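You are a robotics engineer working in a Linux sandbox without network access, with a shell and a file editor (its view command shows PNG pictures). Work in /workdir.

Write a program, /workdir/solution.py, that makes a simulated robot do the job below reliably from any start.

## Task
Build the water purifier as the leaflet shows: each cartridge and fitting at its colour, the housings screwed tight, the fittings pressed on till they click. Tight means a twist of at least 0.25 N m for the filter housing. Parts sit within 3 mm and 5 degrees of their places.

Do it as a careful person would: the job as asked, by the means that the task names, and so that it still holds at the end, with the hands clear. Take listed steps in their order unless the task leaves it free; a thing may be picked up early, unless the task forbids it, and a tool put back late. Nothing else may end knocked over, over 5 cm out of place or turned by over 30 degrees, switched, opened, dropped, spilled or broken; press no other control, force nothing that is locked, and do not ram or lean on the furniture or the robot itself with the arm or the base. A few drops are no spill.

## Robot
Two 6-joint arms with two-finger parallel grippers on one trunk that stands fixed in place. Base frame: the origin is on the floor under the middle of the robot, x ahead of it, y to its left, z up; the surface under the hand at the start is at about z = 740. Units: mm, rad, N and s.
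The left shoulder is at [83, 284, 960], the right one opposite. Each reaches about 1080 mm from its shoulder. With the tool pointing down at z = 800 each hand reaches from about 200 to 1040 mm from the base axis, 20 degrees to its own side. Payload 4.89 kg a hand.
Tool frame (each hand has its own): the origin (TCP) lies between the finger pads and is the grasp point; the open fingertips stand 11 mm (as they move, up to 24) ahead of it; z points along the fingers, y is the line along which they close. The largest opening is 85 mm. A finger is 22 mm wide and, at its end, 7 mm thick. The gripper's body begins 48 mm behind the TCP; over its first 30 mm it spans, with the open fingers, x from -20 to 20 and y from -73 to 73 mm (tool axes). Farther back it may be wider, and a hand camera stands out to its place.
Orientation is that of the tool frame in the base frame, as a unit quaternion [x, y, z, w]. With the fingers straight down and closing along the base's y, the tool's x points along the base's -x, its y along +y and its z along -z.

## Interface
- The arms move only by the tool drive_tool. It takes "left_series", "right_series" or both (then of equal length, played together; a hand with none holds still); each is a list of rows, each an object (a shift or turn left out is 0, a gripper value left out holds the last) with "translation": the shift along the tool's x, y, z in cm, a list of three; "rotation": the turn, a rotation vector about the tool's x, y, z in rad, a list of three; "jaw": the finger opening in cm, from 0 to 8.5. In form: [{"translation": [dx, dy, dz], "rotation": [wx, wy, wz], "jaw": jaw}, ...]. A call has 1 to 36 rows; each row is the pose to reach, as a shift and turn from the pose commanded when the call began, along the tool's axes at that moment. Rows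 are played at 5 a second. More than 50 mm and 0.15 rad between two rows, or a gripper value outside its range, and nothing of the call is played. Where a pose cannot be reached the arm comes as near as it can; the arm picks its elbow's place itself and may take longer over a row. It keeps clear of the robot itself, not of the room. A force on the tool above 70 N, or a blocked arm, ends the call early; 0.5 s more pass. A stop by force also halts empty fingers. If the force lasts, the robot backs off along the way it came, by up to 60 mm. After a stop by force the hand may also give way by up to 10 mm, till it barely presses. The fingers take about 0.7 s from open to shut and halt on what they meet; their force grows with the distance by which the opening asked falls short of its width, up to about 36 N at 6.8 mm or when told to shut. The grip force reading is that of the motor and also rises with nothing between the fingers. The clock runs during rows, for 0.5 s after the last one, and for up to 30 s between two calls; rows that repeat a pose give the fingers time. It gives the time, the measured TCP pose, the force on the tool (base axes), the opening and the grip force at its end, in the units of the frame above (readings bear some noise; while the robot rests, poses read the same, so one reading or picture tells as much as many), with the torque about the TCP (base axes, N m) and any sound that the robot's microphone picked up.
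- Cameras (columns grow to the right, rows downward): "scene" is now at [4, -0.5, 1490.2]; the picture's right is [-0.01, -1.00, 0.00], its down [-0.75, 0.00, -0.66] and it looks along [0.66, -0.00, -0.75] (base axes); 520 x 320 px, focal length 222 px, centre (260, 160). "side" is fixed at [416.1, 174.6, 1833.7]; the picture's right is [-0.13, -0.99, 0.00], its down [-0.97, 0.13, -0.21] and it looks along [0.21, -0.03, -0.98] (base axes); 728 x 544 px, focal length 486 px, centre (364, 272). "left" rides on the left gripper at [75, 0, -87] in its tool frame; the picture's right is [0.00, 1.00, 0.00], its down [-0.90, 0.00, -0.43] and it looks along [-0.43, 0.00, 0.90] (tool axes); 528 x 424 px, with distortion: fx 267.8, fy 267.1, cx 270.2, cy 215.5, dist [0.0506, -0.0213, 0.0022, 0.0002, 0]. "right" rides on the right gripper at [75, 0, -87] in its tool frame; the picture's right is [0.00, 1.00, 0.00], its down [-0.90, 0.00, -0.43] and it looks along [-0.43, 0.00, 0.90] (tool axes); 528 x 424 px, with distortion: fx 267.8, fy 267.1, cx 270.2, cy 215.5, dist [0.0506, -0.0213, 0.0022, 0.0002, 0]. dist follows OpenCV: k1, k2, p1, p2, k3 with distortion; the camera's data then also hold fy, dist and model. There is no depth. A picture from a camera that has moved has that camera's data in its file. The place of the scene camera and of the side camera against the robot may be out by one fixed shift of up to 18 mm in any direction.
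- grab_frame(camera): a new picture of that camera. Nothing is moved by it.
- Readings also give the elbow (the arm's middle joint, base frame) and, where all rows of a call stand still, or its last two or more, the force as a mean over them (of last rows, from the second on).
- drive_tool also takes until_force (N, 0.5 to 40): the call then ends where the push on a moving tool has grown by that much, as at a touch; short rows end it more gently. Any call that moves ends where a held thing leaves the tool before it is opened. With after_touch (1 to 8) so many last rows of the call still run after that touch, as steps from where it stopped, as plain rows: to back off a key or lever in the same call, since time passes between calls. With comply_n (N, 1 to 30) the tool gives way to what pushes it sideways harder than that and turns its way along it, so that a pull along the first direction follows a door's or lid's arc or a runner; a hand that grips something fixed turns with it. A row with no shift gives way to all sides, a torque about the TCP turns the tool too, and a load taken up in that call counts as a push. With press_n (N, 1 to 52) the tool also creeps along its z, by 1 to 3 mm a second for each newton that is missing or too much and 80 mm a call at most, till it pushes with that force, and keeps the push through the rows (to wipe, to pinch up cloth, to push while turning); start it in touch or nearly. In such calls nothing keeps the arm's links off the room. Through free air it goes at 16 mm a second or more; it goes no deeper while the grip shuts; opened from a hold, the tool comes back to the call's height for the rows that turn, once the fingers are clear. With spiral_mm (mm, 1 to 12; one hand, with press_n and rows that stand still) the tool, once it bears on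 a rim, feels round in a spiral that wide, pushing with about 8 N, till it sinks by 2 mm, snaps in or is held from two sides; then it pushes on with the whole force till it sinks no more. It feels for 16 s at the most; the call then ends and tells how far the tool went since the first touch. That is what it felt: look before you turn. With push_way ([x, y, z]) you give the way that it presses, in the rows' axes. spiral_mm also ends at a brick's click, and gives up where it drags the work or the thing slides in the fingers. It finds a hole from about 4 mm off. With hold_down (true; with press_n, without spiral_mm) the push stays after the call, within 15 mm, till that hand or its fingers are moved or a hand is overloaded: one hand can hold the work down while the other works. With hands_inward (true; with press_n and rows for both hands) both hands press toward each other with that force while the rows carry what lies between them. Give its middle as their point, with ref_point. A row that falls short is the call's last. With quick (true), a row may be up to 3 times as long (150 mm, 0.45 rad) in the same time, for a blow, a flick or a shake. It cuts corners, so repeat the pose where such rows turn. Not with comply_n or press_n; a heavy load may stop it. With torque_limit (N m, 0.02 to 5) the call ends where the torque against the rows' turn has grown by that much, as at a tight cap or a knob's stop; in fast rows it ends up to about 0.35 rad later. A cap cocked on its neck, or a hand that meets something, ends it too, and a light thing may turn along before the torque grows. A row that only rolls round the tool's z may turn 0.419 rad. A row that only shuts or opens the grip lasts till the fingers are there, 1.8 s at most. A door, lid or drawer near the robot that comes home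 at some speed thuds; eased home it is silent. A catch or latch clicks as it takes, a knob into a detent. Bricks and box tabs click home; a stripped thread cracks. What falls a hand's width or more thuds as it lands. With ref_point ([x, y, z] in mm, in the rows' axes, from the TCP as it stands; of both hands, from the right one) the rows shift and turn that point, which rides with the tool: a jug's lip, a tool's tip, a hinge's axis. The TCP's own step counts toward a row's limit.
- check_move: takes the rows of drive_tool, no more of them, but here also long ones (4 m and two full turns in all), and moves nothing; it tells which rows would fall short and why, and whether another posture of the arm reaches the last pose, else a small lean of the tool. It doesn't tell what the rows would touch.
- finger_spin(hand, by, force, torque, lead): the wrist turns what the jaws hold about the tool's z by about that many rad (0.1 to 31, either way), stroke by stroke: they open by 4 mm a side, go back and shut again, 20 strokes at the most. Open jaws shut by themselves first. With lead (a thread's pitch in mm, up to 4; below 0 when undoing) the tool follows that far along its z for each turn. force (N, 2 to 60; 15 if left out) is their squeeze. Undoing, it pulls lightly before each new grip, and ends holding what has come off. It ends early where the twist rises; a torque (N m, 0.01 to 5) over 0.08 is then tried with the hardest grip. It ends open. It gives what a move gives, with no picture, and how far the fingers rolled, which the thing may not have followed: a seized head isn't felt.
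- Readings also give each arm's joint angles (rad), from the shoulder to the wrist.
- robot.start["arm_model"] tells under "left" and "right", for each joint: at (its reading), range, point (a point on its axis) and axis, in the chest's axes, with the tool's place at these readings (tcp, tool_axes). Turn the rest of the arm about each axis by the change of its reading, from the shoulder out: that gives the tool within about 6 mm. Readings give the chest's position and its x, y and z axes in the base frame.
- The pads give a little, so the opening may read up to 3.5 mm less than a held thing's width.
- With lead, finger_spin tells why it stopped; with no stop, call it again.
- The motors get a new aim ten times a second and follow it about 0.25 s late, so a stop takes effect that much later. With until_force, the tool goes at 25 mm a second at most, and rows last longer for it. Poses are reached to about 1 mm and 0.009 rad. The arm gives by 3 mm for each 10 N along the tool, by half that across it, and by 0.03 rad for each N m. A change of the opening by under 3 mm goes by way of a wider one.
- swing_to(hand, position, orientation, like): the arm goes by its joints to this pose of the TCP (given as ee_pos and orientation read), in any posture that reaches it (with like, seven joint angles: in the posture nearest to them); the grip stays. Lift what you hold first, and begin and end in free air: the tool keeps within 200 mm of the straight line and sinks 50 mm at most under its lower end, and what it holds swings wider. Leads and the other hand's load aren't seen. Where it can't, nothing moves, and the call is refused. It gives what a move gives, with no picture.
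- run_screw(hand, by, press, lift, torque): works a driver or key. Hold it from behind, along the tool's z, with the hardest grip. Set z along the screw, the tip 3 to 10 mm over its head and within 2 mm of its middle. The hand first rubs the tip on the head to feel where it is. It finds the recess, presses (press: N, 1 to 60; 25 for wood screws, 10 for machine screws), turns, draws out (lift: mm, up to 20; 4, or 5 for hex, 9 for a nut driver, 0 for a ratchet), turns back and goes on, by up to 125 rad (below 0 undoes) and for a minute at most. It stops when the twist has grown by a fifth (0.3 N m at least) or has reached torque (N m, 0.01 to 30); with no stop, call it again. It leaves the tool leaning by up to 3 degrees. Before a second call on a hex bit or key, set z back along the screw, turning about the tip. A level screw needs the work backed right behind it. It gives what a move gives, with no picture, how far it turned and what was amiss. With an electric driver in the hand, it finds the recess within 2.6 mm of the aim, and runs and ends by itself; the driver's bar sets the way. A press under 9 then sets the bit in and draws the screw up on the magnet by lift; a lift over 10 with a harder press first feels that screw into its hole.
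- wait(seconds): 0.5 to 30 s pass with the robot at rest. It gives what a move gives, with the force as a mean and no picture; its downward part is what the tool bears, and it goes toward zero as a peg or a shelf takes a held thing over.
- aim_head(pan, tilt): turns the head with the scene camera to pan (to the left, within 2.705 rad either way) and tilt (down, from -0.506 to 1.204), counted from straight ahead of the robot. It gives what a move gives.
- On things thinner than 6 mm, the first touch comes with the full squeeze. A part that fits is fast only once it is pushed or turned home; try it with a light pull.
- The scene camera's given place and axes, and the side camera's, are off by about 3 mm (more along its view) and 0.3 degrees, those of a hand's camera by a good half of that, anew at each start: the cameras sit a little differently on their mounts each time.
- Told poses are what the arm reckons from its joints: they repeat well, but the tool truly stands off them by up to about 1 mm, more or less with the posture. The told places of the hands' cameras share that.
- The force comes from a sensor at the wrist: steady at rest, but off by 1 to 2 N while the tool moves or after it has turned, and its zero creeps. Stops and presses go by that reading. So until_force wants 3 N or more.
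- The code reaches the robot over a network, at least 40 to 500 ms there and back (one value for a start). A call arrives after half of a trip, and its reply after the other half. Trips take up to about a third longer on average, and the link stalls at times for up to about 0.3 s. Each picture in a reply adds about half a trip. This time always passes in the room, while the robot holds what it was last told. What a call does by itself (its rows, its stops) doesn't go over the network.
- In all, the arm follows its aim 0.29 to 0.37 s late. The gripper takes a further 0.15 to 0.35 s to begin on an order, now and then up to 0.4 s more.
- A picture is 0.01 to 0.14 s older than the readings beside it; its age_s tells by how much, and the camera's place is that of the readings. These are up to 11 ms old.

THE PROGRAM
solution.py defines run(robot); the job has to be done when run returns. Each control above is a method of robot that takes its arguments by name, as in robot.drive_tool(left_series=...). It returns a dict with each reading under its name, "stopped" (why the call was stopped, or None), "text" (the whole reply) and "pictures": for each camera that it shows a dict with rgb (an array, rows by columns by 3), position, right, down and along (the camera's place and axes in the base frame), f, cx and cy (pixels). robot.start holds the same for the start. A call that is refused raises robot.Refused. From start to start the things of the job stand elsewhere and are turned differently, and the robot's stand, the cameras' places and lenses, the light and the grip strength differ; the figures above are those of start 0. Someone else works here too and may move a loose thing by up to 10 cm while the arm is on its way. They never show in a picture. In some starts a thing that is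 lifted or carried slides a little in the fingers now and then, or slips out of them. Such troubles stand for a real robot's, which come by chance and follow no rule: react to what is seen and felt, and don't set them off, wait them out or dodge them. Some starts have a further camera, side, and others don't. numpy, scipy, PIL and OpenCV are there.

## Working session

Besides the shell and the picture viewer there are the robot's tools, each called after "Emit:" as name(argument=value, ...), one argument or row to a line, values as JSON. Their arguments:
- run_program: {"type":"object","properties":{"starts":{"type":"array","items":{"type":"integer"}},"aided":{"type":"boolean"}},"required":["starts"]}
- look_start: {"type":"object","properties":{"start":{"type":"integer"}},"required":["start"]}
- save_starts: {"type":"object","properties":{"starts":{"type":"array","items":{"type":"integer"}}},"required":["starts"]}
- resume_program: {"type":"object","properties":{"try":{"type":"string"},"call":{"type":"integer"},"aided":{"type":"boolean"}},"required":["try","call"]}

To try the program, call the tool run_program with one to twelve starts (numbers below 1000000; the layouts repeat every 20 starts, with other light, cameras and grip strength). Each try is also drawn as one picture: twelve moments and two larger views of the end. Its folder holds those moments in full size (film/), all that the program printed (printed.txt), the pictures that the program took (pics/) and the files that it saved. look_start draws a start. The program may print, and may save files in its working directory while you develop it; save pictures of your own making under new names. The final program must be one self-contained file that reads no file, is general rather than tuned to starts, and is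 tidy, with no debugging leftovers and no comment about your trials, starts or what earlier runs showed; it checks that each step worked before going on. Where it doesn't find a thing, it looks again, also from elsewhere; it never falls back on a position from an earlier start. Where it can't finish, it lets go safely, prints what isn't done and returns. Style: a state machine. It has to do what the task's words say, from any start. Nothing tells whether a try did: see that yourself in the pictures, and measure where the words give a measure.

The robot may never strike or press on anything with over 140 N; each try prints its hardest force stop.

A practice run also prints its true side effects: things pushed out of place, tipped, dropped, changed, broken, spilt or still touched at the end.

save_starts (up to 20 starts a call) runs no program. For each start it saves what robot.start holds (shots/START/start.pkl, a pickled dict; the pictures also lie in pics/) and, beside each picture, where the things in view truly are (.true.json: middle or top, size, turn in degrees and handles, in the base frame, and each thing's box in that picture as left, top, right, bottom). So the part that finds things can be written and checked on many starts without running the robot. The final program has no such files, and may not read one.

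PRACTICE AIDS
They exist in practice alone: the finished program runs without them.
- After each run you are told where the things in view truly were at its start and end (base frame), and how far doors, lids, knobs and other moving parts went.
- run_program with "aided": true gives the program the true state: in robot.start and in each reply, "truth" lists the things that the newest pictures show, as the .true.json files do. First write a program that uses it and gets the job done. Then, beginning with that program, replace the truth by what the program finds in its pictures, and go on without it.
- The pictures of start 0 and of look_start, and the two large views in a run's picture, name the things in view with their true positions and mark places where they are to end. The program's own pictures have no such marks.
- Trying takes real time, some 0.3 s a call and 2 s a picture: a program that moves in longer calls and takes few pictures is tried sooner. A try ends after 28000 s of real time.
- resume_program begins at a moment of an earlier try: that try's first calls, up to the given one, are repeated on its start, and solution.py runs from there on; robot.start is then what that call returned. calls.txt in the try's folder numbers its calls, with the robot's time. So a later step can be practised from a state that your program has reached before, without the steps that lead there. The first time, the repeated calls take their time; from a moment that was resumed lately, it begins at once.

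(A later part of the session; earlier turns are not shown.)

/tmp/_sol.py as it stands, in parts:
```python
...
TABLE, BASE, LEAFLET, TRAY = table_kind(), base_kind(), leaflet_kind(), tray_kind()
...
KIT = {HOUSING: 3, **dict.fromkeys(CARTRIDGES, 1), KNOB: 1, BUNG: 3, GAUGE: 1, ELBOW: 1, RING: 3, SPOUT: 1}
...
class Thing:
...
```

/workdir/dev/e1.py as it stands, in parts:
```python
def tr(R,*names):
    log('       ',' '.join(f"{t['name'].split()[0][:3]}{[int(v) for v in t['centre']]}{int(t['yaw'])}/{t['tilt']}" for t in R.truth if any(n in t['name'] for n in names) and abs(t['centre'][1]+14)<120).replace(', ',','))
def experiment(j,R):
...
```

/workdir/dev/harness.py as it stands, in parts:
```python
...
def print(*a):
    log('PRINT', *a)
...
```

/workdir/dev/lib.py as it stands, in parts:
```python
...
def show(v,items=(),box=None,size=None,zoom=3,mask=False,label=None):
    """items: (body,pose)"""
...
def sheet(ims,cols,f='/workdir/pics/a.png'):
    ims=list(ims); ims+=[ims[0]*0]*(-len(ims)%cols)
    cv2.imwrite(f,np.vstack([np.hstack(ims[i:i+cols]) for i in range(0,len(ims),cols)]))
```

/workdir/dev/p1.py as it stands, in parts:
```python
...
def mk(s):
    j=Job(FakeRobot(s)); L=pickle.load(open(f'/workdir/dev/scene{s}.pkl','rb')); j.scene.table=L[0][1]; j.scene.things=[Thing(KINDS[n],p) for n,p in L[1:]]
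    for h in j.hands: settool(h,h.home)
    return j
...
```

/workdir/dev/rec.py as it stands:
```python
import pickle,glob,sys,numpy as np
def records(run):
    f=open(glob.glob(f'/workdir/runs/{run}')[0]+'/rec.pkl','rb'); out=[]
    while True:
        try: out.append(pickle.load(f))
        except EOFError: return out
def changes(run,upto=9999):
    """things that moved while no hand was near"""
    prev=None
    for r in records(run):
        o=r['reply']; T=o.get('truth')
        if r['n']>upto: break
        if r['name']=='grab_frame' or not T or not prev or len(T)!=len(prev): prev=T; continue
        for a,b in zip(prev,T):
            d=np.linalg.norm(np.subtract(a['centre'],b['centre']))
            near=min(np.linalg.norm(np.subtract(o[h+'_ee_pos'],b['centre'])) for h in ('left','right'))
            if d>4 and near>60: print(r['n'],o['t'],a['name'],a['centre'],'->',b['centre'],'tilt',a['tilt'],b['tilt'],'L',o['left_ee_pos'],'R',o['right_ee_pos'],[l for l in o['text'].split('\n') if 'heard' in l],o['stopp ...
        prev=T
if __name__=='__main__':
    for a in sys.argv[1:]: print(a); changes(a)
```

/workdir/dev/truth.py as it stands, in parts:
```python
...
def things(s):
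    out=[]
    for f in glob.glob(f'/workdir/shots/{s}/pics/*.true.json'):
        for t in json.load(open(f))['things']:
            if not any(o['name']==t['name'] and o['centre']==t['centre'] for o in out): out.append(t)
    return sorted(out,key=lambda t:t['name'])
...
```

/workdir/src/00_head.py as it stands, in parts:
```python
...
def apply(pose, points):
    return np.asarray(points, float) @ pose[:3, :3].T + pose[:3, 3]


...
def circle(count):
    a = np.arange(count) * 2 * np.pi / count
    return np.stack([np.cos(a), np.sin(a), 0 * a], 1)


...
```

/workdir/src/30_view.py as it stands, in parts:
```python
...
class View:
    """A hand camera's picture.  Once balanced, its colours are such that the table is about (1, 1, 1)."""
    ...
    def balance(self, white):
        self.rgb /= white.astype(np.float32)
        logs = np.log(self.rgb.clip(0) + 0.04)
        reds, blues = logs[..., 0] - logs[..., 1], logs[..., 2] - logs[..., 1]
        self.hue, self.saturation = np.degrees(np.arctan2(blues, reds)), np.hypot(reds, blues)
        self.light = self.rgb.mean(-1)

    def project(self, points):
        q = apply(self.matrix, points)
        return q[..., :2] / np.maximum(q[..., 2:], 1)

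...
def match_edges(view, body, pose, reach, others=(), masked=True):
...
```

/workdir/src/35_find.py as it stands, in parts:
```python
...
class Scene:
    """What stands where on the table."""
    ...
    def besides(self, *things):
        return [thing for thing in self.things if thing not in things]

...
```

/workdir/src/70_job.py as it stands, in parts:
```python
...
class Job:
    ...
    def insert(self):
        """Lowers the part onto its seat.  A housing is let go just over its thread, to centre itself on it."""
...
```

```bash
cd /workdir && awk '/^INSPECT/{f=1} f' runs/015_start27/log.txt | grep -v " pic \|review" | cut -c1-190 | head -150
```

```text
INSPECT [filter housing] call 173
  174 t359 r 4  p[ 597.5  -41.9 1020.3] r0.41 F[ 1.   0.  -1.4] Tz-0.01 w35.6 g0  
  176 t361 r 5  p[ 516.  -180.6 1019.6] r0.23 F[ 0.5  0.2 -1.1] Tz0.0 w35.6 g0  
      fit base v2 w3 d[ 0.6 -0.3  0. ] r[0.  0.  0.3] q0.95
      fit sediment cartridge v2 w2 d[0.  0.4 0. ] r[0. 0. 0.] q0.81
      fit sediment cartridge v2 w2 d[-0.  0.  0.] r[0. 0. 0.] q0.82
      fit sediment cartridge v2 w5 d[ 0.1 -0.1 -0.7] r[-0.3  0.   0. ] q0.83
      fit carbon cartridge v2 w2 d[ 0.3 -0.5  0. ] r[0. 0. 0.] q0.88
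      fit carbon cartridge v2 w2 d[ 0. -0.  0.] r[0. 0. 0.] q0.88
      fit membrane cartridge v2 w2 d[ 0.  -0.1  0. ] r[0. 0. 0.] q0.90
      fit membrane cartridge v2 w2 d[0. 0. 0.] r[0. 0. 0.] q0.90
      fit top bung v2 w2 d[0.4 0.1 0. ] r[0. 0. 0.] q0.94
      fit top bung v2 w2 d[-0. -0.  0.] r[0. 0. 0.] q0.94
      fit top bung v2 w2 d[ 0.3 -0.   0. ] r[0. 0. 0.] q0.88
      fit top bung v2 w2 d[-0.  0.  0.] r[0. 0. 0.] q0.88
      fit top bung v2 w2 d[-0.7  0.5  0. ] r[0. 0. 0.] q0.94
      fit top bung v2 w2 d[-0. -0.  0.] r[0. 0. 0.] q0.94
CHOOSE [filter housing] call 177
    plan right filter housing at [673.9  84.1 801.6] cost 0.0 w58 lean 0/0 mount [ 598.  -200.5  783.3] cpu 0.4
AIM [filter housing] call 177
  178 t365 r 1 jaw70  p[ 516.1 -180.4 1019.6] r0.23 F[ 0.9  0.1 -0.9] Tz0.0 w70.7 g0  
  179 t368 r 9  p[661.4 128.5 941.6] r0.31 F[ 1.1 -0.4 -1.8] Tz-0.01 w70.7 g0  
      fit filter housing v1 w2 d[1.1 1.1 0. ] r[0. 0. 0.] q0.65
      fit filter housing v1 w2 d[0. 0. 0.] r[0. 0. 0.] q0.65
      fit filter housing v1 w2 d[0. 0. 0.] r[0. 0. 0.] q0.65
  181 t370 r 3  p[675.4  85.3 900.7] r0.25 F[ 1.2 -0.2 -2. ] Tz0.01 w70.7 g0  
      fit filter housing v2 w2 d[-0.2  0.   0. ] r[0. 0. 0.] q0.64
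      fit filter housing v2 w2 d[-0.  0.  0.] r[0. 0. 0.] q0.64
      fit filter housing v2 w5 d[ 0.  -0.4 -0.2] r[-0.6  0.2  0. ] q0.65
      fit filter housing v1 w2 d[-0.3  0.   0. ] r[0. 0. 0.] q0.65
    => ERR[-0.2 -0.7  0.6] tilt 0/0 | base 
GRASP [filter housing] call 182
  183 t376 r 22 {'until_force': 6} p[674.7  84.5 851. ] r0.26 F[0.2 0.4 0.1] Tz0.01 w70.7 g0  
  184 t378 r 1 jaw0  p[674.5  85.1 850.9] r0.26 F[0.2 0.7 0.6] Tz0.0 w56.7 g23  
  185 t380 r 4  p[674.7  85.1 885.8] r0.26 F[ 0.3  0.3 -1.4] Tz-0.01 w56.7 g23  
    => ERR[-0.5 -1.  -0.2] tilt 0/0 | base 
CARRY [filter housing] call 185
  186 t383 r 11  p[ 598.2 -200.6 1022.3] r0.22 F[-0.7  0.8  0. ] Tz0.0 w56.7 g23  
      fit base v1 w3 d[-0.3  0.4  0. ] r[ 0.   0.  -0.2] q0.87
    => ERR[-1.6 -0.6  0.3] tilt 0/1 | base ERR[-0.7 -0.9  1.5] tilt 0/0 yaw 116.1/116.0
ALIGN [filter housing] call 187
  188 t385 r 2  p[ 596.9 -200.2 1003.5] r0.23 F[-0.7  0.4  0.7] Tz0.01 w56.7 g23  
      fit base v1 w3 d[ 0.3 -0.1  0. ] r[0.  0.  0.1] q0.84
      fit filter housing v2 w1 d[ 0.5 -0.  -0. ] r[-0. -0.  0.] q0.67
      fit filter housing v2 w1 d[-0.  0.  0.] r[-0. -0.  0.] q0.67
      fit filter housing v2 w3 d[ 0.2 -0.   0. ] r[-0.  -0.4  0. ] q0.73
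    => ERR[-0.8 -0.2  0.5] tilt 0/1 | base ERR[-0.4 -1.   1.5] tilt 0/0 yaw 116.1/116.0
INSERT [filter housing] call 189
  190 t393 r 32 {'until_force': 6} p[ 597.8 -200.1  892.3] r0.22 F[ 0.2  0.  -1.4] Tz-0.01 w56.7 g23  
  191 t395 r 1 jaw70  p[ 597.8 -200.2  892.4] r0.22 F[ 0.1  0.2 -0.4] Tz0.0 w70.4 g0  
  192 t397 r 5  p[ 597.8 -200.1  942.5] r0.22 F[ 0.7 -0.1 -1.1] Tz-0.02 w70.4 g0  
    => ERR[ 0.5 -1.1  2.3] tilt 0/0 | base 
VERIFY [filter housing] call 192
      fit base v1 w3 d[0.2 0.4 0. ] r[0.  0.  0.2] q0.84
      fit filter housing v1 w2 d[-0.4  0.7  0. ] r[0. 0. 0.] q0.67
      fit filter housing v1 w2 d[-0.  0.  0.] r[0. 0. 0.] q0.67
      fit filter housing v1 w5 d[ 0.  -0.2 -0.4] r[-0.2  0.6  0. ] q0.68
    => ERR[-0.3 -0.  -0.1] tilt 0/0 | base ERR[-0.2 -0.6  1.5] tilt 0/0 yaw 116.3/116.0
REGRIP [filter housing] call 193
  194 t403 r 21  p[ 597.9 -199.9  940.8] r-2.63 F[ 4.4 -1.1 -7.4] Tz-0.02 w70.4 g0  
  195 t404 r 3  p[ 598.  -200.1  940. ] r-2.90 F[ 4.1 -1.3 -7.9] Tz-0.01 w70.4 g0  
      fit base v1 w3 d[-0.1  1.8  0. ] r[ 0.   0.  -0.1] q0.96
  197 t410 r 19 {'until_force': 6} p[ 598.3 -197.7  889.4] r-2.89 F[ 0.3 -0.7  0.8] Tz0.0 w70.4 g0  
    => ERR[-0.6  1.7 -0.1] tilt 0/0 | base 
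SCREW [filter housing] call 197
  198 t412 r 1 jaw0  p[ 598.3 -198.7  889.7] r-2.89 F[-0.3 -3.6  0.6] Tz0.03 w57.4 g22  
  199 t417 r 16 {'torque_limit': 0.3} p[ 598.4 -198.5  887.2] r2.89 F[-8.1 -0.2 13.1] Tz0.05 w57.4 g23  
  200 t418 r 1 jaw70  p[ 598.4 -197.6  887.2] r2.90 F[-7.7  3.  13.4] Tz0.0 w70.7 g0  
    => ERR[-0.6  1.7  2.9] tilt 0/0 | base ERR[-0.4  1.2  1.5] tilt 0/0 yaw 116.2/116.0
SCREW [filter housing] call 200
  201 t422 r 16  p[ 598.2 -197.4  887.3] r-2.91 F[-0.5  0.5  0.1] Tz-0.02 w70.7 g0  
  202 t425 r 1 jaw0  p[ 598.2 -198.6  887.7] r-2.90 F[-1.6 -3.2  2.6] Tz0.0 w57.7 g23  
  203 t429 r 16 {'torque_limit': 0.3} p[ 597.9 -198.5  885. ] r2.90 F[-7.9  0.4 15.7] Tz0.04 w57.7 g23  
  204 t430 r 1 jaw70  p[ 598.1 -197.5  884. ] r2.90 F[-7.5  3.  13.3] Tz0.02 w70.4 g0  
    => ERR[-0.6  1.7  4.9] tilt 0/0 | base ERR[-0.4  1.2  1.5] tilt 0/0 yaw 116.2/116.0
SCREW [filter housing] call 204
  205 t435 r 16  p[ 597.9 -197.2  884.1] r-2.90 F[0.2 0.1 0.4] Tz-0.01 w70.4 g0  
  206 t437 r 1 jaw0  p[ 598.1 -198.5  884.4] r-2.90 F[-0.1 -2.1  0.5] Tz0.01 w58.0 g22  
  207 t441 r 16 {'torque_limit': 0.3} p[ 598.1 -198.6  881.7] r2.90 F[-8.6 -0.8 13.1] Tz0.07 w58.0 g23  
  208 t444 r 1 jaw70  p[ 598.2 -197.7  881.6] r2.91 F[-7.8  2.1 12.7] Tz0.02 w70.4 g0  
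    => ERR[-0.6  1.7  7.9] tilt 0/0 | base ERR[-0.4  1.2  1.5] tilt 0/0 yaw 116.2/116.0
SCREW [filter housing] call 208
  209 t448 r 16  p[ 598.1 -197.4  881.8] r-2.90 F[ 0.2 -0.1 -0.5] Tz0.01 w70.4 g0  
  210 t450 r 1 jaw0  p[ 598.3 -198.6  882.2] r-2.90 F[-1.4 -4.1  3.3] Tz-0.04 w57.7 g22  
  211 t453 r 11 {'torque_limit': 0.3} p[ 598.2 -198.9  881.8] r-2.10 F[-1.8 -4.2  5.5] Tz0.04 w57.7 g23  
  212 t457 r 11 {'torque_limit': 0.3} p[ 598.1 -197.8  881.4] r-1.31 F[-1.1 -0.4  2. ] Tz0.24 w57.4 g22  
  213 t458 r 11 {'torque_limit': 0.3} p[ 598.3 -197.6  881.1] r-1.20 F[-0.4  0.7  1.7] Tz-0.51 w56.7 g22 STOP the torque grew by the amount asked 
  214 t460 r 1 jaw70  p[ 598.2 -197.6  881.1] r-1.22 F[-0.2  0.2  0.3] Tz0.01 w70.4 g0  
    => ERR[-0.6  1.7  8.9] tilt 0/0 | base ERR[-0.4  1.2  1.5] tilt 0/0 yaw 116.2/116.0
TIGHTEN [filter housing] call 214
  215 t462 r 1 jaw0  p[ 598.1 -197.6  881.1] r-1.22 F[-3.5 -0.5  2.5] Tz-0.08 w56.7 g22  
  216 t464 r 1  p[ 598.1 -197.6  881.1] r-1.21 F[ 1.5 -0.2  0.4] Tz0.44 w56.7 g23  
  217 t465 r 1 jaw70  p[ 598.1 -197.5  881.1] r-1.19 F[-0.5  0.   0.4] Tz0.01 w70.4 g0  
  218 t467 r 5  p[ 598.1 -197.6  931.6] r-1.19 F[-0.2 -0.1  0.4] Tz0.0 w70.4 g0  
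    => ERR[-0.6  1.7  8.9] tilt 0/0 | base 
VERIFY [filter housing] call 218
      fit base v1 w3 d[ 0.3 -2.2  0. ] r[0. 0. 0.] q0.76
      fit filter housing v1 w2 d[-0.4  0.6  0. ] r[ 0.  0. -0.] q0.68
      fit filter housing v1 w2 d[-0. -0.  0.] r[ 0.  0. -0.] q0.68
      fit filter housing v1 w5 d[ 0.3  0.7 -0.6] r[ 0.4 -0.4 -0. ] q0.69
PRINT done: filter housing
    => ERR[-0.3 -0.5  0.6] tilt 0/0 | base ERR[-0.  -1.   1.5] tilt 0/0 yaw 116.2/116.0
INSPECT [filter housing] call 219
  220 t471 r 11  p[ 597.7  -41.  1020. ] r0.41 F[-2.8  0.9  4.6] Tz0.01 w70.4 g0  
  222 t474 r 5  p[ 517.8 -180.5 1019.2] r0.22 F[-2.1  1.   4.8] Tz0.01 w70.4 g0  
      fit base v2 w3 d[-0.9 -0.4  0. ] r[ 0.   0.  -0.1] q0.93
      fit carbon cartridge v2 w2 d[ 0.4 -0.4  0. ] r[ 0.  0. -0.] q0.89
      fit carbon cartridge v2 w2 d[ 0. -0.  0.] r[ 0.  0. -0.] q0.89
      fit membrane cartridge v2 w2 d[0.3 0.1 0. ] r[ 0.  0. -0.] q0.88
      fit membrane cartridge v2 w2 d[0. 0. 0.] r[ 0.  0. -0.] q0.88
      fit top bung v2 w2 d[0.4 0.1 0. ] r[ 0.  0. -0.] q0.89
      fit top bung v2 w2 d[0. 0. 0.] r[ 0.  0. -0.] q0.88
      fit top bung v2 w2 d[-0.5  0.7  0. ] r[ 0.  0. -0.] q0.93
      fit top bung v2 w2 d[0. 0. 0.] r[ 0.  0. -0.] q0.93
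CHOOSE [filter housing] call 223
    plan left filter housing at [662.7 228.3 801.6] cost 0.3 w58 lean 0/0 mount [ 559.9 -124.6  783.3] cpu 0.1
AIM [filter housing] call 223
  224 t477 r 8  p[ 449.1 -450.3 1099. ] r-0.43 F[-2.3  1.5  4.6] Tz0.0 w70.4 g0  
  225 t479 l 1 jaw70  p[ 430.8  329.4 1100.8] r-0.12 F[-0.8 -0.1 -0.2] Tz-0.02 w70.7 g0  
  226 t482 l 8  p[673.7 272.1 940.2] r-0.24 F[-0.3  0.6 -0.3] Tz-0.01 w70.7 g0  
      fit filter housing v1 w2 d[0.2 1.  0. ] r[0. 0. 0.] q0.61
      fit filter housing v1 w2 d[0. 0. 0.] r[0. 0. 0.] q0.61
      fit filter housing v1 w2 d[-0. -0.  0.] r[0. 0. 0.] q0.61
  228 t484 l 3  p[663.4 229.2 901.5] r-0.17 F[-0.7  0.  -0.3] Tz-0.01 w70.7 g0  
      fit filter housing v2 w2 d[ 0.1 -0.   0. ] r[0. 0. 0.] q0.61
      fit filter housing v2 w2 d[0. 0. 0.] r[0. 0. 0.] q0.61
      fit filter housing v2 w5 d[-0.2  0.  -0.3] r[0.2 0.6 0. ] q0.63
      fit filter housing v1 w2 d[ 0.1 -0.   0. ] r[0. 0. 0.] q0.62
    => ERR[-1.  -0.7  0.6] tilt 0/0 | base 
GRASP [filter housing] call 229
  230 t490 l 22 {'until_force': 6} p[662.5 228.8 850.6] r-0.17 F[0.1 0.2 0.6] Tz0.02 w70.7 g0  
  231 t493 l 1 jaw0  p[662.5 228.9 850.6] r-0.17 F[0.2 0.1 0.5] Tz0.01 w57.4 g23  
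  232 t495 l 4  p[662.7 229.1 885.9] r-0.17 F[ 0.   0.3 -0.2] Tz0.0 w0.0 g18 STOP the held thing left the tool 
PRINT grasp: stopped in row 4 (left hand): the held thing left the tool; the commanded pose is now the measured one
RECOVER [filter housing] call 232
  233 t497 l 7  p[662.3 229.1 935.9] r-0.17 F[-0.6 -0.2 -0.2] Tz-0.01 w0.0 g18  
    => ERR[-1.  -1.7  0.8] tilt 0/0 | base 
FIND [filter housing] call 233
  234 t499 l 4  p[ 672.6  299.1 1020.1] r-0.02 F[ 0.1 -1.   1. ] Tz-0.02 w0.0 g19  
  236 t502 l 5  p[ 593.   159.2 1020. ] r0.23 F[-0.3  0.3  0.7] Tz-0.01 w0.0 g18  
      fit base v2 w3 d[-0.8 -0.2  0. ] r[ 0.   0.  -0.1] q0.92
      fit filter housing v2 w2 d[-0.1  0.3  0. ] r[-0.  0.  0.] q0.61
      fit filter housing v2 w2 d[ 0. -0.  0.] r[-0.  0.  0.] q0.61
      fit filter housing v2 w5 d[-0.7  0.2 -0.1] r[0.2 1.  0. ] q0.64
      fit filter housing v1 w2 d[ 0.  -0.1  0. ] r[-0.  0.  0.] q0.69
    => ERR[-1.  -1.5  0.8] tilt 0/0 | base 
CHOOSE [filter housing] call 237
    plan left filter housing at [663.  229.5 801.8] cost 0.1 w58 lean 0/0 mount [ 559.1 -124.8  783.3] cpu 0.1
AIM [filter housing] call 237
  238 t505 l 1 jaw70  p[ 593.2  159.4 1020.3] r0.23 F[-0.4  0.3  0.7] Tz-0.01 w70.1 g0  
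```

```bash
cd /workdir && awk '/^INSPECT/{n++} n>=3' runs/015_start27/log.txt | grep -v " pic \|review" | cut -c1-170 | head -90; python dev/rec.py 015_start27 | cut -c1-250;  awk '/^INSPECT/{f=1} f' runs/015_start26/log.txt | grep -v " pic \|review" | cut -c1-150 | head -28
```

```text
INSPECT [filter housing] call 331
  332 t682 l 11  p[ 596.2  -40.7 1019.8] r0.52 F[-0.5 -1.4  1.4] Tz-0.06 w70.4 g0  
  334 t685 l 5  p[ 516.5 -181.1 1018.9] r0.74 F[-0.6 -1.1  2. ] Tz-0.06 w70.4 g0  
      fit base v2 w3 d[-0.2 -0.7  0. ] r[ 0.   0.  -0.1] q0.91
      fit membrane cartridge v2 w2 d[-0.2  0.3  0. ] r[ 0.  0. -0.] q0.89
      fit membrane cartridge v2 w2 d[ 0. -0.  0.] r[ 0.  0. -0.] q0.89
      fit top bung v2 w2 d[-0.7  0.9  0. ] r[ 0.  0. -0.] q0.92
      fit top bung v2 w2 d[-0. -0.  0.] r[ 0.  0. -0.] q0.92
CHOOSE [filter housing] call 335
    plan left filter housing at [854.  135.2 797.6] cost 0.1 w58 lean 0/0 mount [522.2 -49.1 783.3] cpu 0.1
AIM [filter housing] call 335
  336 t690 l 12  p[831.7 174.7 938.2] r0.67 F[-0.7 -1.6  2.2] Tz-0.1 w70.4 g0  
      fit filter housing v1 w2 d[0.4 0.7 0. ] r[0. 0. 0.] q0.64
      fit filter housing v1 w2 d[0. 0. 0.] r[0. 0. 0.] q0.64
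      fit filter housing v1 w2 d[0. 0. 0.] r[0. 0. 0.] q0.64
  338 t692 l 3  p[854.1 135.9 896.3] r0.71 F[-1.1 -1.6  2.5] Tz-0.11 w70.4 g0  
      fit filter housing v2 w2 d[-0.1 -0.   0. ] r[0. 0. 0.] q0.62
      fit filter housing v2 w2 d[0. 0. 0.] r[0. 0. 0.] q0.62
      fit filter housing v2 w5 d[ 0.2 -0.1 -0.7] r[-0.3  0.4  0. ] q0.64
      fit filter housing v1 w2 d[-0.1  0.   0. ] r[0. 0. 0.] q0.60
    => ERR[-0.7 -1.1  0.6] tilt 0/0 | base 
GRASP [filter housing] call 339
  340 t698 l 22 {'until_force': 6} p[854.6 135.3 847. ] r0.71 F[-0.4 -0.4  0.3] Tz0.0 w70.4 g0  
  341 t700 l 1 jaw0  p[854.5 135.3 847.2] r0.71 F[-0.1 -0.3  0.2] Tz0.0 w57.7 g22  
  342 t702 l 4  p[854.5 135.4 881.7] r0.71 F[ 0.  -0.6 -1.5] Tz0.0 w57.7 g23  
    => ERR[-0.6 -1.7  0.7] tilt 0/0 | base 
CARRY [filter housing] call 342
  343 t706 l 13  p[ 521.9  -48.4 1022.2] r0.52 F[ 0.6  0.4 -1.9] Tz0.06 w57.7 g23  
      fit base v1 w3 d[-2.7 -0.3  0. ] r[ 0.   0.  -0.1] q0.62
    => ERR[-2.2 -0.4  0.2] tilt 0/0 | base ERR[-4.2 -2.   1.5] tilt 0/0 yaw 115.9/116.0
ALIGN [filter housing] call 344
  345 t708 l 2  p[ 520.1  -49.4 1003.4] r0.52 F[ 0.6  0.2 -1.7] Tz0.06 w57.7 g23  
      fit base v1 w3 d[ 0.7 -0.1  0. ] r[ 0.   0.  -0.1] q0.64
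      fit filter housing v2 w1 d[ 0.4 -0.   0. ] r[ 0. -0. -0.] q0.65
      fit filter housing v2 w1 d[ 0. -0.  0.] r[ 0. -0. -0.] q0.65
      fit filter housing v2 w3 d[ 0.3 -0.  -0.7] r[ 0.   0.1 -0. ] q0.68
    => ERR[-1.5 -0.4  0.4] tilt 0/0 | base ERR[-3.5 -2.2  1.5] tilt 0/0 yaw 115.8/116.0
INSERT [filter housing] call 346
  347 t716 l 32 {'until_force': 6} p[520.4 -49.4 892.7] r0.51 F[-0.3  0.2 -0.9] Tz0.0 w57.7 g22  
  348 t718 l 1 jaw70  p[520.5 -49.4 892.8] r0.51 F[-0.6 -0.3 -0.4] Tz-0.01 w70.4 g0  
  349 t720 l 5  p[520.3 -49.1 943.1] r0.51 F[-0.2  0.3 -0.7] Tz-0.02 w70.4 g0  
    => ERR[-3.3 -1.4  2.7] tilt 0/0 | base 
VERIFY [filter housing] call 349
      fit base v1 w3 d[-0.9  0.2  0. ] r[0.  0.  0.2] q0.66
      fit filter housing v1 w2 d[3.  0.9 0. ] r[ 0.  0. -0.] q0.63
      fit filter housing v1 w2 d[0. 0. 0.] r[ 0.  0. -0.] q0.63
      fit filter housing v1 w5 d[-0.3 -0.1 -0.4] r[-0.1  0.9 -0. ] q0.68
    => ERR[-3.3 -1.4  2.7] tilt 0/0 | base ERR[-4.5 -1.9  1.5] tilt 0/0 yaw 116.1/116.0
FIND [filter housing] call 350
  351 t722 l 4  p[ 529.9   19.8 1019.8] r0.48 F[ 0.1 -0.1 -0.9] Tz-0.02 w70.4 g0  
  353 t725 l 5  p[ 450.8 -119.2 1020.1] r0.74 F[ 0.   0.2 -0.4] Tz-0.02 w70.4 g0  
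      fit base v2 w3 d[2.6 0.1 0. ] r[ 0.   0.  -0.1] q0.87
      fit filter housing v2 w2 d[0.4 0.6 0. ] r[-0. -0. -0.] q0.65
      fit filter housing v2 w2 d[0. 0. 0.] r[-0. -0. -0.] q0.65
      fit filter housing v2 w5 d[ 0.6 -0.2 -2.1] r[ 0.1  0.6 -0. ] q0.71
      fit filter housing v1 w2 d[-0.2 -0.7  0. ] r[-0. -0. -0.] q0.73
    => ERR[-2.9 -0.8  2.7] tilt 0/0 | base 
CHOOSE [filter housing] call 354
    plan left filter housing at [521.1 -48.8 843.7] cost 0.0 w58 lean 0/0 mount [522.  -49.  783.3] cpu 0.1
AIM [filter housing] call 354
  355 t728 l 5  p[524.6  -3.4 982.7] r0.45 F[ 0.2 -0.2 -0.5] Tz-0.01 w70.4 g0  
      fit filter housing v1 w2 d[0.1 0.7 0. ] r[-0. -0. -0.] q0.59
      fit filter housing v1 w2 d[-0.  0.  0.] r[-0. -0. -0.] q0.59
      fit filter housing v1 w2 d[-0.  0.  0.] r[-0. -0. -0.] q0.59
  357 t730 l 3  p[521.3 -48.3 942.5] r0.52 F[-0.1  0.2 -0.2] Tz0.0 w70.4 g0  
      fit filter housing v2 w2 d[ 0.1 -0.2  0. ] r[-0. -0. -0.] q0.57
      fit filter housing v2 w2 d[-0. -0.  0.] r[-0. -0. -0.] q0.57
      fit filter housing v2 w5 d[ 0.6 -0.4 -2.6] r[ 0.1  0.7 -0. ] q0.64
      fit filter housing v1 w2 d[ 0.1 -0.1  0. ] r[-0. -0. -0.] q0.55
    => ERR[-2.7 -0.4  2.7] tilt 0/0 | base 
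GRASP [filter housing] call 358
  359 t737 l 22 {'until_force': 6} p[522.  -48.5 892.5] r0.51 F[-0.2  0.1  0. ] Tz0.01 w70.4 g0  
  360 t739 l 1 jaw0  p[522.1 -48.3 892.8] r0.51 F[-0.7 -0.2  0.1] Tz0.02 w57.7 g22  
  361 t741 l 4  p[521.1 -48.8 927.9] r0.51 F[-0.2 -0.5 -1.5] Tz-0.01 w57.7 g23  
    => ERR[-1.9 -0.9  2.9] tilt 0/0 | base 
CARRY [filter housing] call 361
  362 t743 l 4  p[ 522.5  -49.  1022.9] r0.51 F[ 0.6 -0.1 -1.6] Tz-0.01 w57.7 g23  
      fit base v1 w3 d[-3.   1.8  0. ] r[ 0.   0.  -0.5] q0.60
    => ERR[-1.5 -0.1  2.9] tilt 0/0 | base ERR[-2.9 -2.   1.5] tilt 0/0 yaw 115.5/116.0
ALIGN [filter housing] call 363
  364 t745 l 2  p[ 519.9  -46.4 1003.1] r0.51 F[ 0.2 -0.4 -1.3] Tz0.0 w57.7 g23  
      fit base v1 w3 d[-0.1 -0.1  0. ] r[0.  0.  0.5] q0.61
      fit filter housing v2 w1 d[-0.4  0.  -0. ] r[-0. -0. -0.] q0.54
      fit filter housing v2 w1 d[-0.  0. -0.] r[-0. -0. -0.] q0.54
      fit filter housing v2 w3 d[ 1.1 -0.1 -3. ] r[ 0.   0.3 -0. ] q0.70
    => ERR[-0.4 -0.6  0.1] tilt 0/0 | base ERR[-3.  -2.1  1.5] tilt 0/0 yaw 116.0/116.0
INSERT [filter housing] call 365
  366 t753 l 32 {'until_force': 6} p[517.1 -46.8 895.7] r0.52 F[-0.2  0.  -0.2] Tz0.0 w57.7 g23  
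  367 t755 l 1 jaw70  p[517.1 -46.8 895.7] r0.52 F[-0.1 -0.2  0.7] Tz0.0 w70.4 g0  
  368 t757 l 5  p[517.2 -46.8 946.4] r0.52 F[-0.3 -0.2 -0.4] Tz-0.02 w70.4 g0  
015_start27
362 742.9 top bung [532.0, -53.0, 885.0] -> [535.0, -49.0, 884.0] tilt 174 180 L [522.5, -49.0, 1022.9] R [449.4, -450.2, 1098.8] [] None
INSPECT [filter housing] call 156
  157 t280 l 4  p[ 723.3  -58.4 1020. ] r0.46 F[-0.1  0.4  0.1] Tz-0.01 w35.6 g0  
  159 t281 l 5  p[ 642.8 -197.5 1019.5] r0.65 F[-0.5  0.5  0.9] Tz-0.01 w35.6 g0  
      fit base v2 w3 d[ 0.1 -0.4  0. ] r[0.  0.  0.1] q0.93
      fit sediment cartridge v2 w2 d[ 0.3 -0.3  0. ] r[ 0.  0. -0.] q0.81
      fit sediment cartridge v2 w2 d[0. 0. 0.] r[ 0.  0. -0.] q0.81
      fit sediment cartridge v2 w5 d[ 0.  -0.1  0.2] r[-0.3 -0.1 -0. ] q0.82
      fit carbon cartridge v2 w2 d[-1.1 -0.4  0. ] r[ 0.  0. -0.] q0.85
      fit carbon cartridge v2 w2 d[-0. -0.  0.] r[ 0.  0. -0.] q0.85
      fit membrane cartridge v2 w2 d[ 0.4 -0.9  0. ] r[ 0.  0. -0.] q0.93
      fit membrane cartridge v2 w2 d[ 0. -0.  0.] r[ 0.  0. -0.] q0.93
      fit top bung v2 w2 d[ 1.1 -1.   0. ] r[ 0.  0. -0.] q0.90
      fit top bung v2 w2 d[-0.  0.  0.] r[ 0.  0. -0.] q0.90
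      fit top bung v2 w2 d[ 0.6 -0.6  0. ] r[ 0.  0. -0.] q0.95
      fit top bung v2 w2 d[0. 0. 0.] r[ 0.  0. -0.] q0.00
      fit top bung v2 w2 d[0. 0. 0.] r[ 0.  0. -0.] q0.00
      fit top bung v2 w5 d[0. 0. 0.] r[ 0.  0. -0.] q0.00
PRINT a top bung has left its seat
CHOOSE [top bung] call 160
FIND [top bung] call 160
  161 t286 l 14  p[ 429.7  329.2 1099. ] r-0.12 F[-0.3  0.   0.5] Tz-0.02 w35.6 g0  
  162 t289 r 9  p[ 695.7 -191.5 1114.4] r0.14 F[-0.5  0.  -0.2] Tz-0.01 w35.6 g0  
  165 t293 r 8  p[ 424.6 -177.9 1113.9] r0.29 F[ 0.2 -0.7 -0.6] Tz0.01 w35.6 g0  
  168 t296 r 8  p[ 425.5 -479.8 1114.1] r-0.54 F[-0.4 -0.1 -0.2] Tz0.0 w35.6 g0  
  171 t298 r 8  p[ 715.8 -480.4 1113.6] r-0.29 F[-0.4 -0.6 -0.5] Tz0.0 w35.6 g0  
      fit pressure gauge v1 w2 d[-0.6  0.5  0. ] r[0. 0. 0.] q0.91
CHOOSE [top bung] call 173
    plan right top bung at [1050.4 -827.4  751.8] cost 16.3 w23.5 lean 45/45 DETOUR [ 604. -224.  740.] cpu 3.1
```

```bash
cd /workdir && cat > dev/tr.py <<'E'
import sys; sys.path.insert(0,'/workdir/dev')
from rec import *
# tr.py RUN FROM TO X Y R : truth of the things near a place, where it changes
run,a,b,x,y,R=sys.argv[1],*map(float,sys.argv[2:7]); last=None
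for r in records(run):
    o=r['reply']
    if a<=r['n']<=b and r['name']!='grab_frame':
        s=' '.join(f"{t['name'].split()[0][:3]}{[int(v) for v in t['centre']]}{int(t['yaw'])}/{t['tilt']}".replace(', ',',') for t in o.get('truth') or [] if np.hypot(t['centre'][0]-x,t['centre'][1]-y)<R or 'base' in t['name'])
        if s!=last: print(r['n'],s,o.get('heard',''))
        last=s
E
python dev/tr.py 015_start27 225 400 521 -45 30; awk '/^VERIFY.*call 368/{f=1} f' runs/015_start27/log.txt | grep -v " pic \|review" | cut -c1-170 | head -64 | tail -42
cat > dev/pic.py <<'E'
import sys; sys.path.insert(0,'/workdir/dev')
from rec import *
from lib import *
KINDS = {k.name: k for k in [TABLE, BASE, LEAFLET, TRAY, *KIT]}
_cache={}
def at(run,n):
    """view, scene, snapshot, truth at picture call n"""
    if run not in _cache: _cache[run]=records(run)
    R=_cache[run]; i=[r['n'] for r in R].index(n); r=R[i]; h=r['args']['camera']; sn=r['snap']
    p=dict(r['picture']); p['rgb']=cv2.imdecode(p['png'],1)
    v=View(p,*sn['tools'][h],sn['cams'][h][0])
    white=sn['cams'][h][1]
    if white is None: white=[q['snap']['cams'][h][1] for q in R if 'snap' in q and q['snap']['cams'][h][1] is not None][0]
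    v.balance(white); v.hand=h
    S=Scene(); S.table=sn['table']; S.things=[Thing(KINDS[a],b.copy(),m) for a,b,m in sn['things']]
    T=[q['reply'].get('truth') for q in R[:i+1] if q['reply'].get('truth') and q['name']!='grab_frame']
    return v,S,sn,(T[-1] if T else None)
def pics(run):
    if run not in _cache: _cache[run]=records(run)
    return [(r['n'],r['snap']['state']) for r in _cache[run] if 'picture' in r]
if __name__=='__main__':
    ims=[]
    for n in map(int,sys.argv[2:]):
        v,S,sn,T=at(sys.argv[1],n); im=show(v,[],zoom=1.5,label=f"{n} {sn['state']}")
        for t in [S.base]+([S.things[sn['target']]] if sn['target'] is not None else []):
            m=match_edges(v,t.kind.body,t.pose,3,S.besides(t))
            for u,w in zip(v.project(apply(t.pose,m.points)),m.weights):
                cv2.circle(im,(int((528-u[0])*12),int((424-u[1])*12)),10,(0,255,0) if w>.5 else (0,0,255),-1,cv2.LINE_AA,3)
        ims.append(im)
    sheet(ims,2)
E
OMP_NUM_THREADS=1 python dev/pic.py 015_start27 344 346 350 196
```

```text
225 pur[588,-110,768]116/0 sea[523,-48,773]-124/0 top[523,-48,874]-149/0 mem[523,-49,829]-20/0 
257 pur[588,-110,768]116/0 sea[523,-48,773]-124/0 top[523,-48,874]-149/0 mem[523,-48,829]-20/0 
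343 pur[588,-110,768]116/0 sea[523,-48,773]-124/0 top[523,-48,874]-149/0 mem[523,-48,829]-20/0 fil[523,-48,973]-67/0 
345 pur[588,-110,768]116/0 sea[523,-48,773]-124/0 top[523,-48,874]-149/0 mem[523,-48,829]-20/0 fil[522,-49,954]-67/0 
347 pur[588,-110,768]116/0 sea[523,-48,773]-124/0 top[523,-48,874]-149/0 mem[523,-48,829]-20/0 fil[522,-49,843]-68/0 
348 pur[588,-110,768]116/0 sea[523,-48,773]-124/0 top[523,-48,874]-149/0 mem[523,-48,829]-20/0 fil[524,-48,841]-67/0 
361 pur[586,-108,768]116/0 sea[522,-46,773]-124/0 top[532,-53,885]-27/174 mem[522,-45,829]-19/0 fil[523,-48,876]-67/0 
362 pur[586,-108,768]116/0 sea[522,-46,773]-124/0 top[535,-49,884]-24/180 mem[522,-45,829]-19/0 fil[524,-49,971]-67/0 
364 pur[586,-108,768]116/0 sea[522,-46,773]-124/0 top[535,-49,884]-24/180 mem[522,-45,829]-19/0 fil[521,-46,951]-67/0 
366 pur[586,-108,768]116/0 sea[522,-46,773]-124/0 top[531,-48,884]-22/180 mem[522,-45,829]-20/0 fil[520,-46,844]-67/2 
367 pur[586,-108,768]116/0 sea[522,-46,773]-124/0 top[531,-48,884]-22/180 mem[522,-45,829]-20/0 fil[522,-46,841]-67/0 
379 pur[586,-108,768]116/0 sea[522,-46,773]-124/0 top[531,-48,884]-22/180 mem[522,-46,829]-19/0 fil[522,-46,841]-67/0 
380 pur[584,-106,768]116/0 sea[520,-43,773]-124/0 top[529,-44,884]-22/180 mem[521,-43,829]-20/0 fil[521,-43,841]-63/0 
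  376 t767 l 3  p[520.4 -46.7 942.3] r0.51 F[0.1 1.1 0. ] Tz0.0 w70.1 g0  
      fit filter housing v2 w2 d[-0.1 -0.1  0. ] r[-0.  0. -0.] q0.57
      fit filter housing v2 w2 d[-0. -0.  0.] r[-0.  0. -0.] q0.57
      fit filter housing v2 w5 d[ 0.5 -0.6 -2.7] r[-0.3  0.7  0. ] q0.65
      fit filter housing v1 w2 d[-0.1 -0.1  0. ] r[-0.  0. -0.] q0.53
    => ERR[-2.2  0.3  2.7] tilt 0/0 | base 
GRASP [filter housing] call 377
  378 t773 l 22 {'until_force': 6} p[520.9 -46.3 892.8] r0.51 F[-0.3 -0.2  0.6] Tz0.01 w70.1 g0  
  379 t776 l 1 jaw0  p[520.8 -46.4 892.9] r0.51 F[ 0.  -0.4  0.7] Tz-0.02 w57.7 g22  
  380 t778 l 4  p[520.5 -45.7 928.2] r0.51 F[-0.5 -0.6 -0.3] Tz-0.01 w0.0 g18 STOP the held thing left the tool 
PRINT grasp: stopped in row 4 (left hand): the held thing left the tool; the commanded pose is now the measured one
RECOVER [filter housing] call 380
    => ERR[ -0.6  -2.3 -43.2] tilt 0/0 | base 
FIND [filter housing] call 380
  381 t780 l 4  p[ 530.3   24.7 1020.2] r0.47 F[-0.4 -1.1 -0.1] Tz-0.01 w0.0 g19  
  383 t783 l 5  p[ 451.2 -116.4 1019.4] r0.74 F[-0.2 -0.6  0.5] Tz-0.02 w0.0 g19  
      fit base v2 w3 d[-1.   2.2  0. ] r[ 0.   0.  -0.3] q0.78
      fit filter housing v2 w2 d[-1.1  1.1  0. ] r[ 0. -0.  0.] q0.16
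      fit filter housing v2 w2 d[-0.   0.1  0. ] r[ 0. -0.  0.] q0.16
      fit filter housing v2 w5 d[ 2.5  0.1 24.3] r[-0.9 -2.7 -0. ] q0.18
      fit filter housing v1 w2 d[0.4 0.2 0. ] r[ 0. -0.  0.] q0.19
  385 t787 l 11  p[ 430.3  330.4 1098.8] r-0.13 F[-0.6 -0.9  0.3] Tz-0.01 w0.0 g18  
  386 t790 r 10  p[ 720.1 -159.5 1099.1] r0.18 F[-2.4  0.6  4.3] Tz0.0 w70.4 g0  
  389 t794 r 8  p[ 450.5 -149.6 1099.6] r0.33 F[-2.2  0.7  4.5] Tz0.01 w70.4 g0  
  392 t798 r 8  p[ 449.5 -450.5 1099.5] r-0.43 F[-2.1  1.2  4.6] Tz0.01 w70.4 g0  
  395 t801 r 8  p[ 740.5 -449.4 1101. ] r-0.25 F[-2.8  0.8  4.8] Tz0.01 w70.4 g0  
      fit pressure gauge v1 w2 d[-0.   1.2  0. ] r[0. 0. 0.] q0.85
    => ERR[ -0.6  -2.3 -43.2] tilt 0/0 | base 
CHOOSE [filter housing] call 397
FIND [filter housing] call 397
  398 t812 r 8  p[ 449.9 -449.3 1100.5] r-0.42 F[-1.9  0.7  4.6] Tz0.0 w70.4 g0  
  399 t815 l 6  p[ 430.3  330.  1100.7] r-0.12 F[-0.4 -1.1  0.7] Tz-0.01 w0.0 g19  
  400 t817 l 9  p[ 425.3  350.2 1114.9] r-0.18 F[-0.1 -0.9  0.8] Tz-0.01 w0.0 g19  
  403 t821 l 8  p[ 714.6  349.9 1113.9] r-0.10 F[-0.1 -0.8  0.6] Tz0.0 w0.0 g18  
  406 t825 l 8  p[ 696.4  109.5 1114.9] r0.27 F[-0.7  0.   0.8] Tz-0.02 w0.0 g18  
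  409 t828 l 8  p[ 424.8   81.2 1115.3] r0.48 F[-0.5 -0.8  0.6] Tz-0.01 w0.0 g18  
      fit pressure gauge v1 w2 d[-0.2  0.6  0. ] r[0. 0. 0.] q0.88
CHOOSE [filter housing] call 411
FIND [filter housing] call 411
  412 t838 l 7  p[ 430.7  328.9 1098.6] r-0.13 F[-0.2 -1.3  0.6] Tz-0.01 w0.0 g19  
  413 t840 r 7  p[ 449.4 -450.8 1099.8] r-0.43 F[-1.9  0.5  4.4] Tz0.01 w70.4 g0  
  414 t843 r 8  p[ 670.9 -220.  1129.1] r0.10 F[-2.3  0.8  4.5] Tz0.02 w70.4 g0  
```

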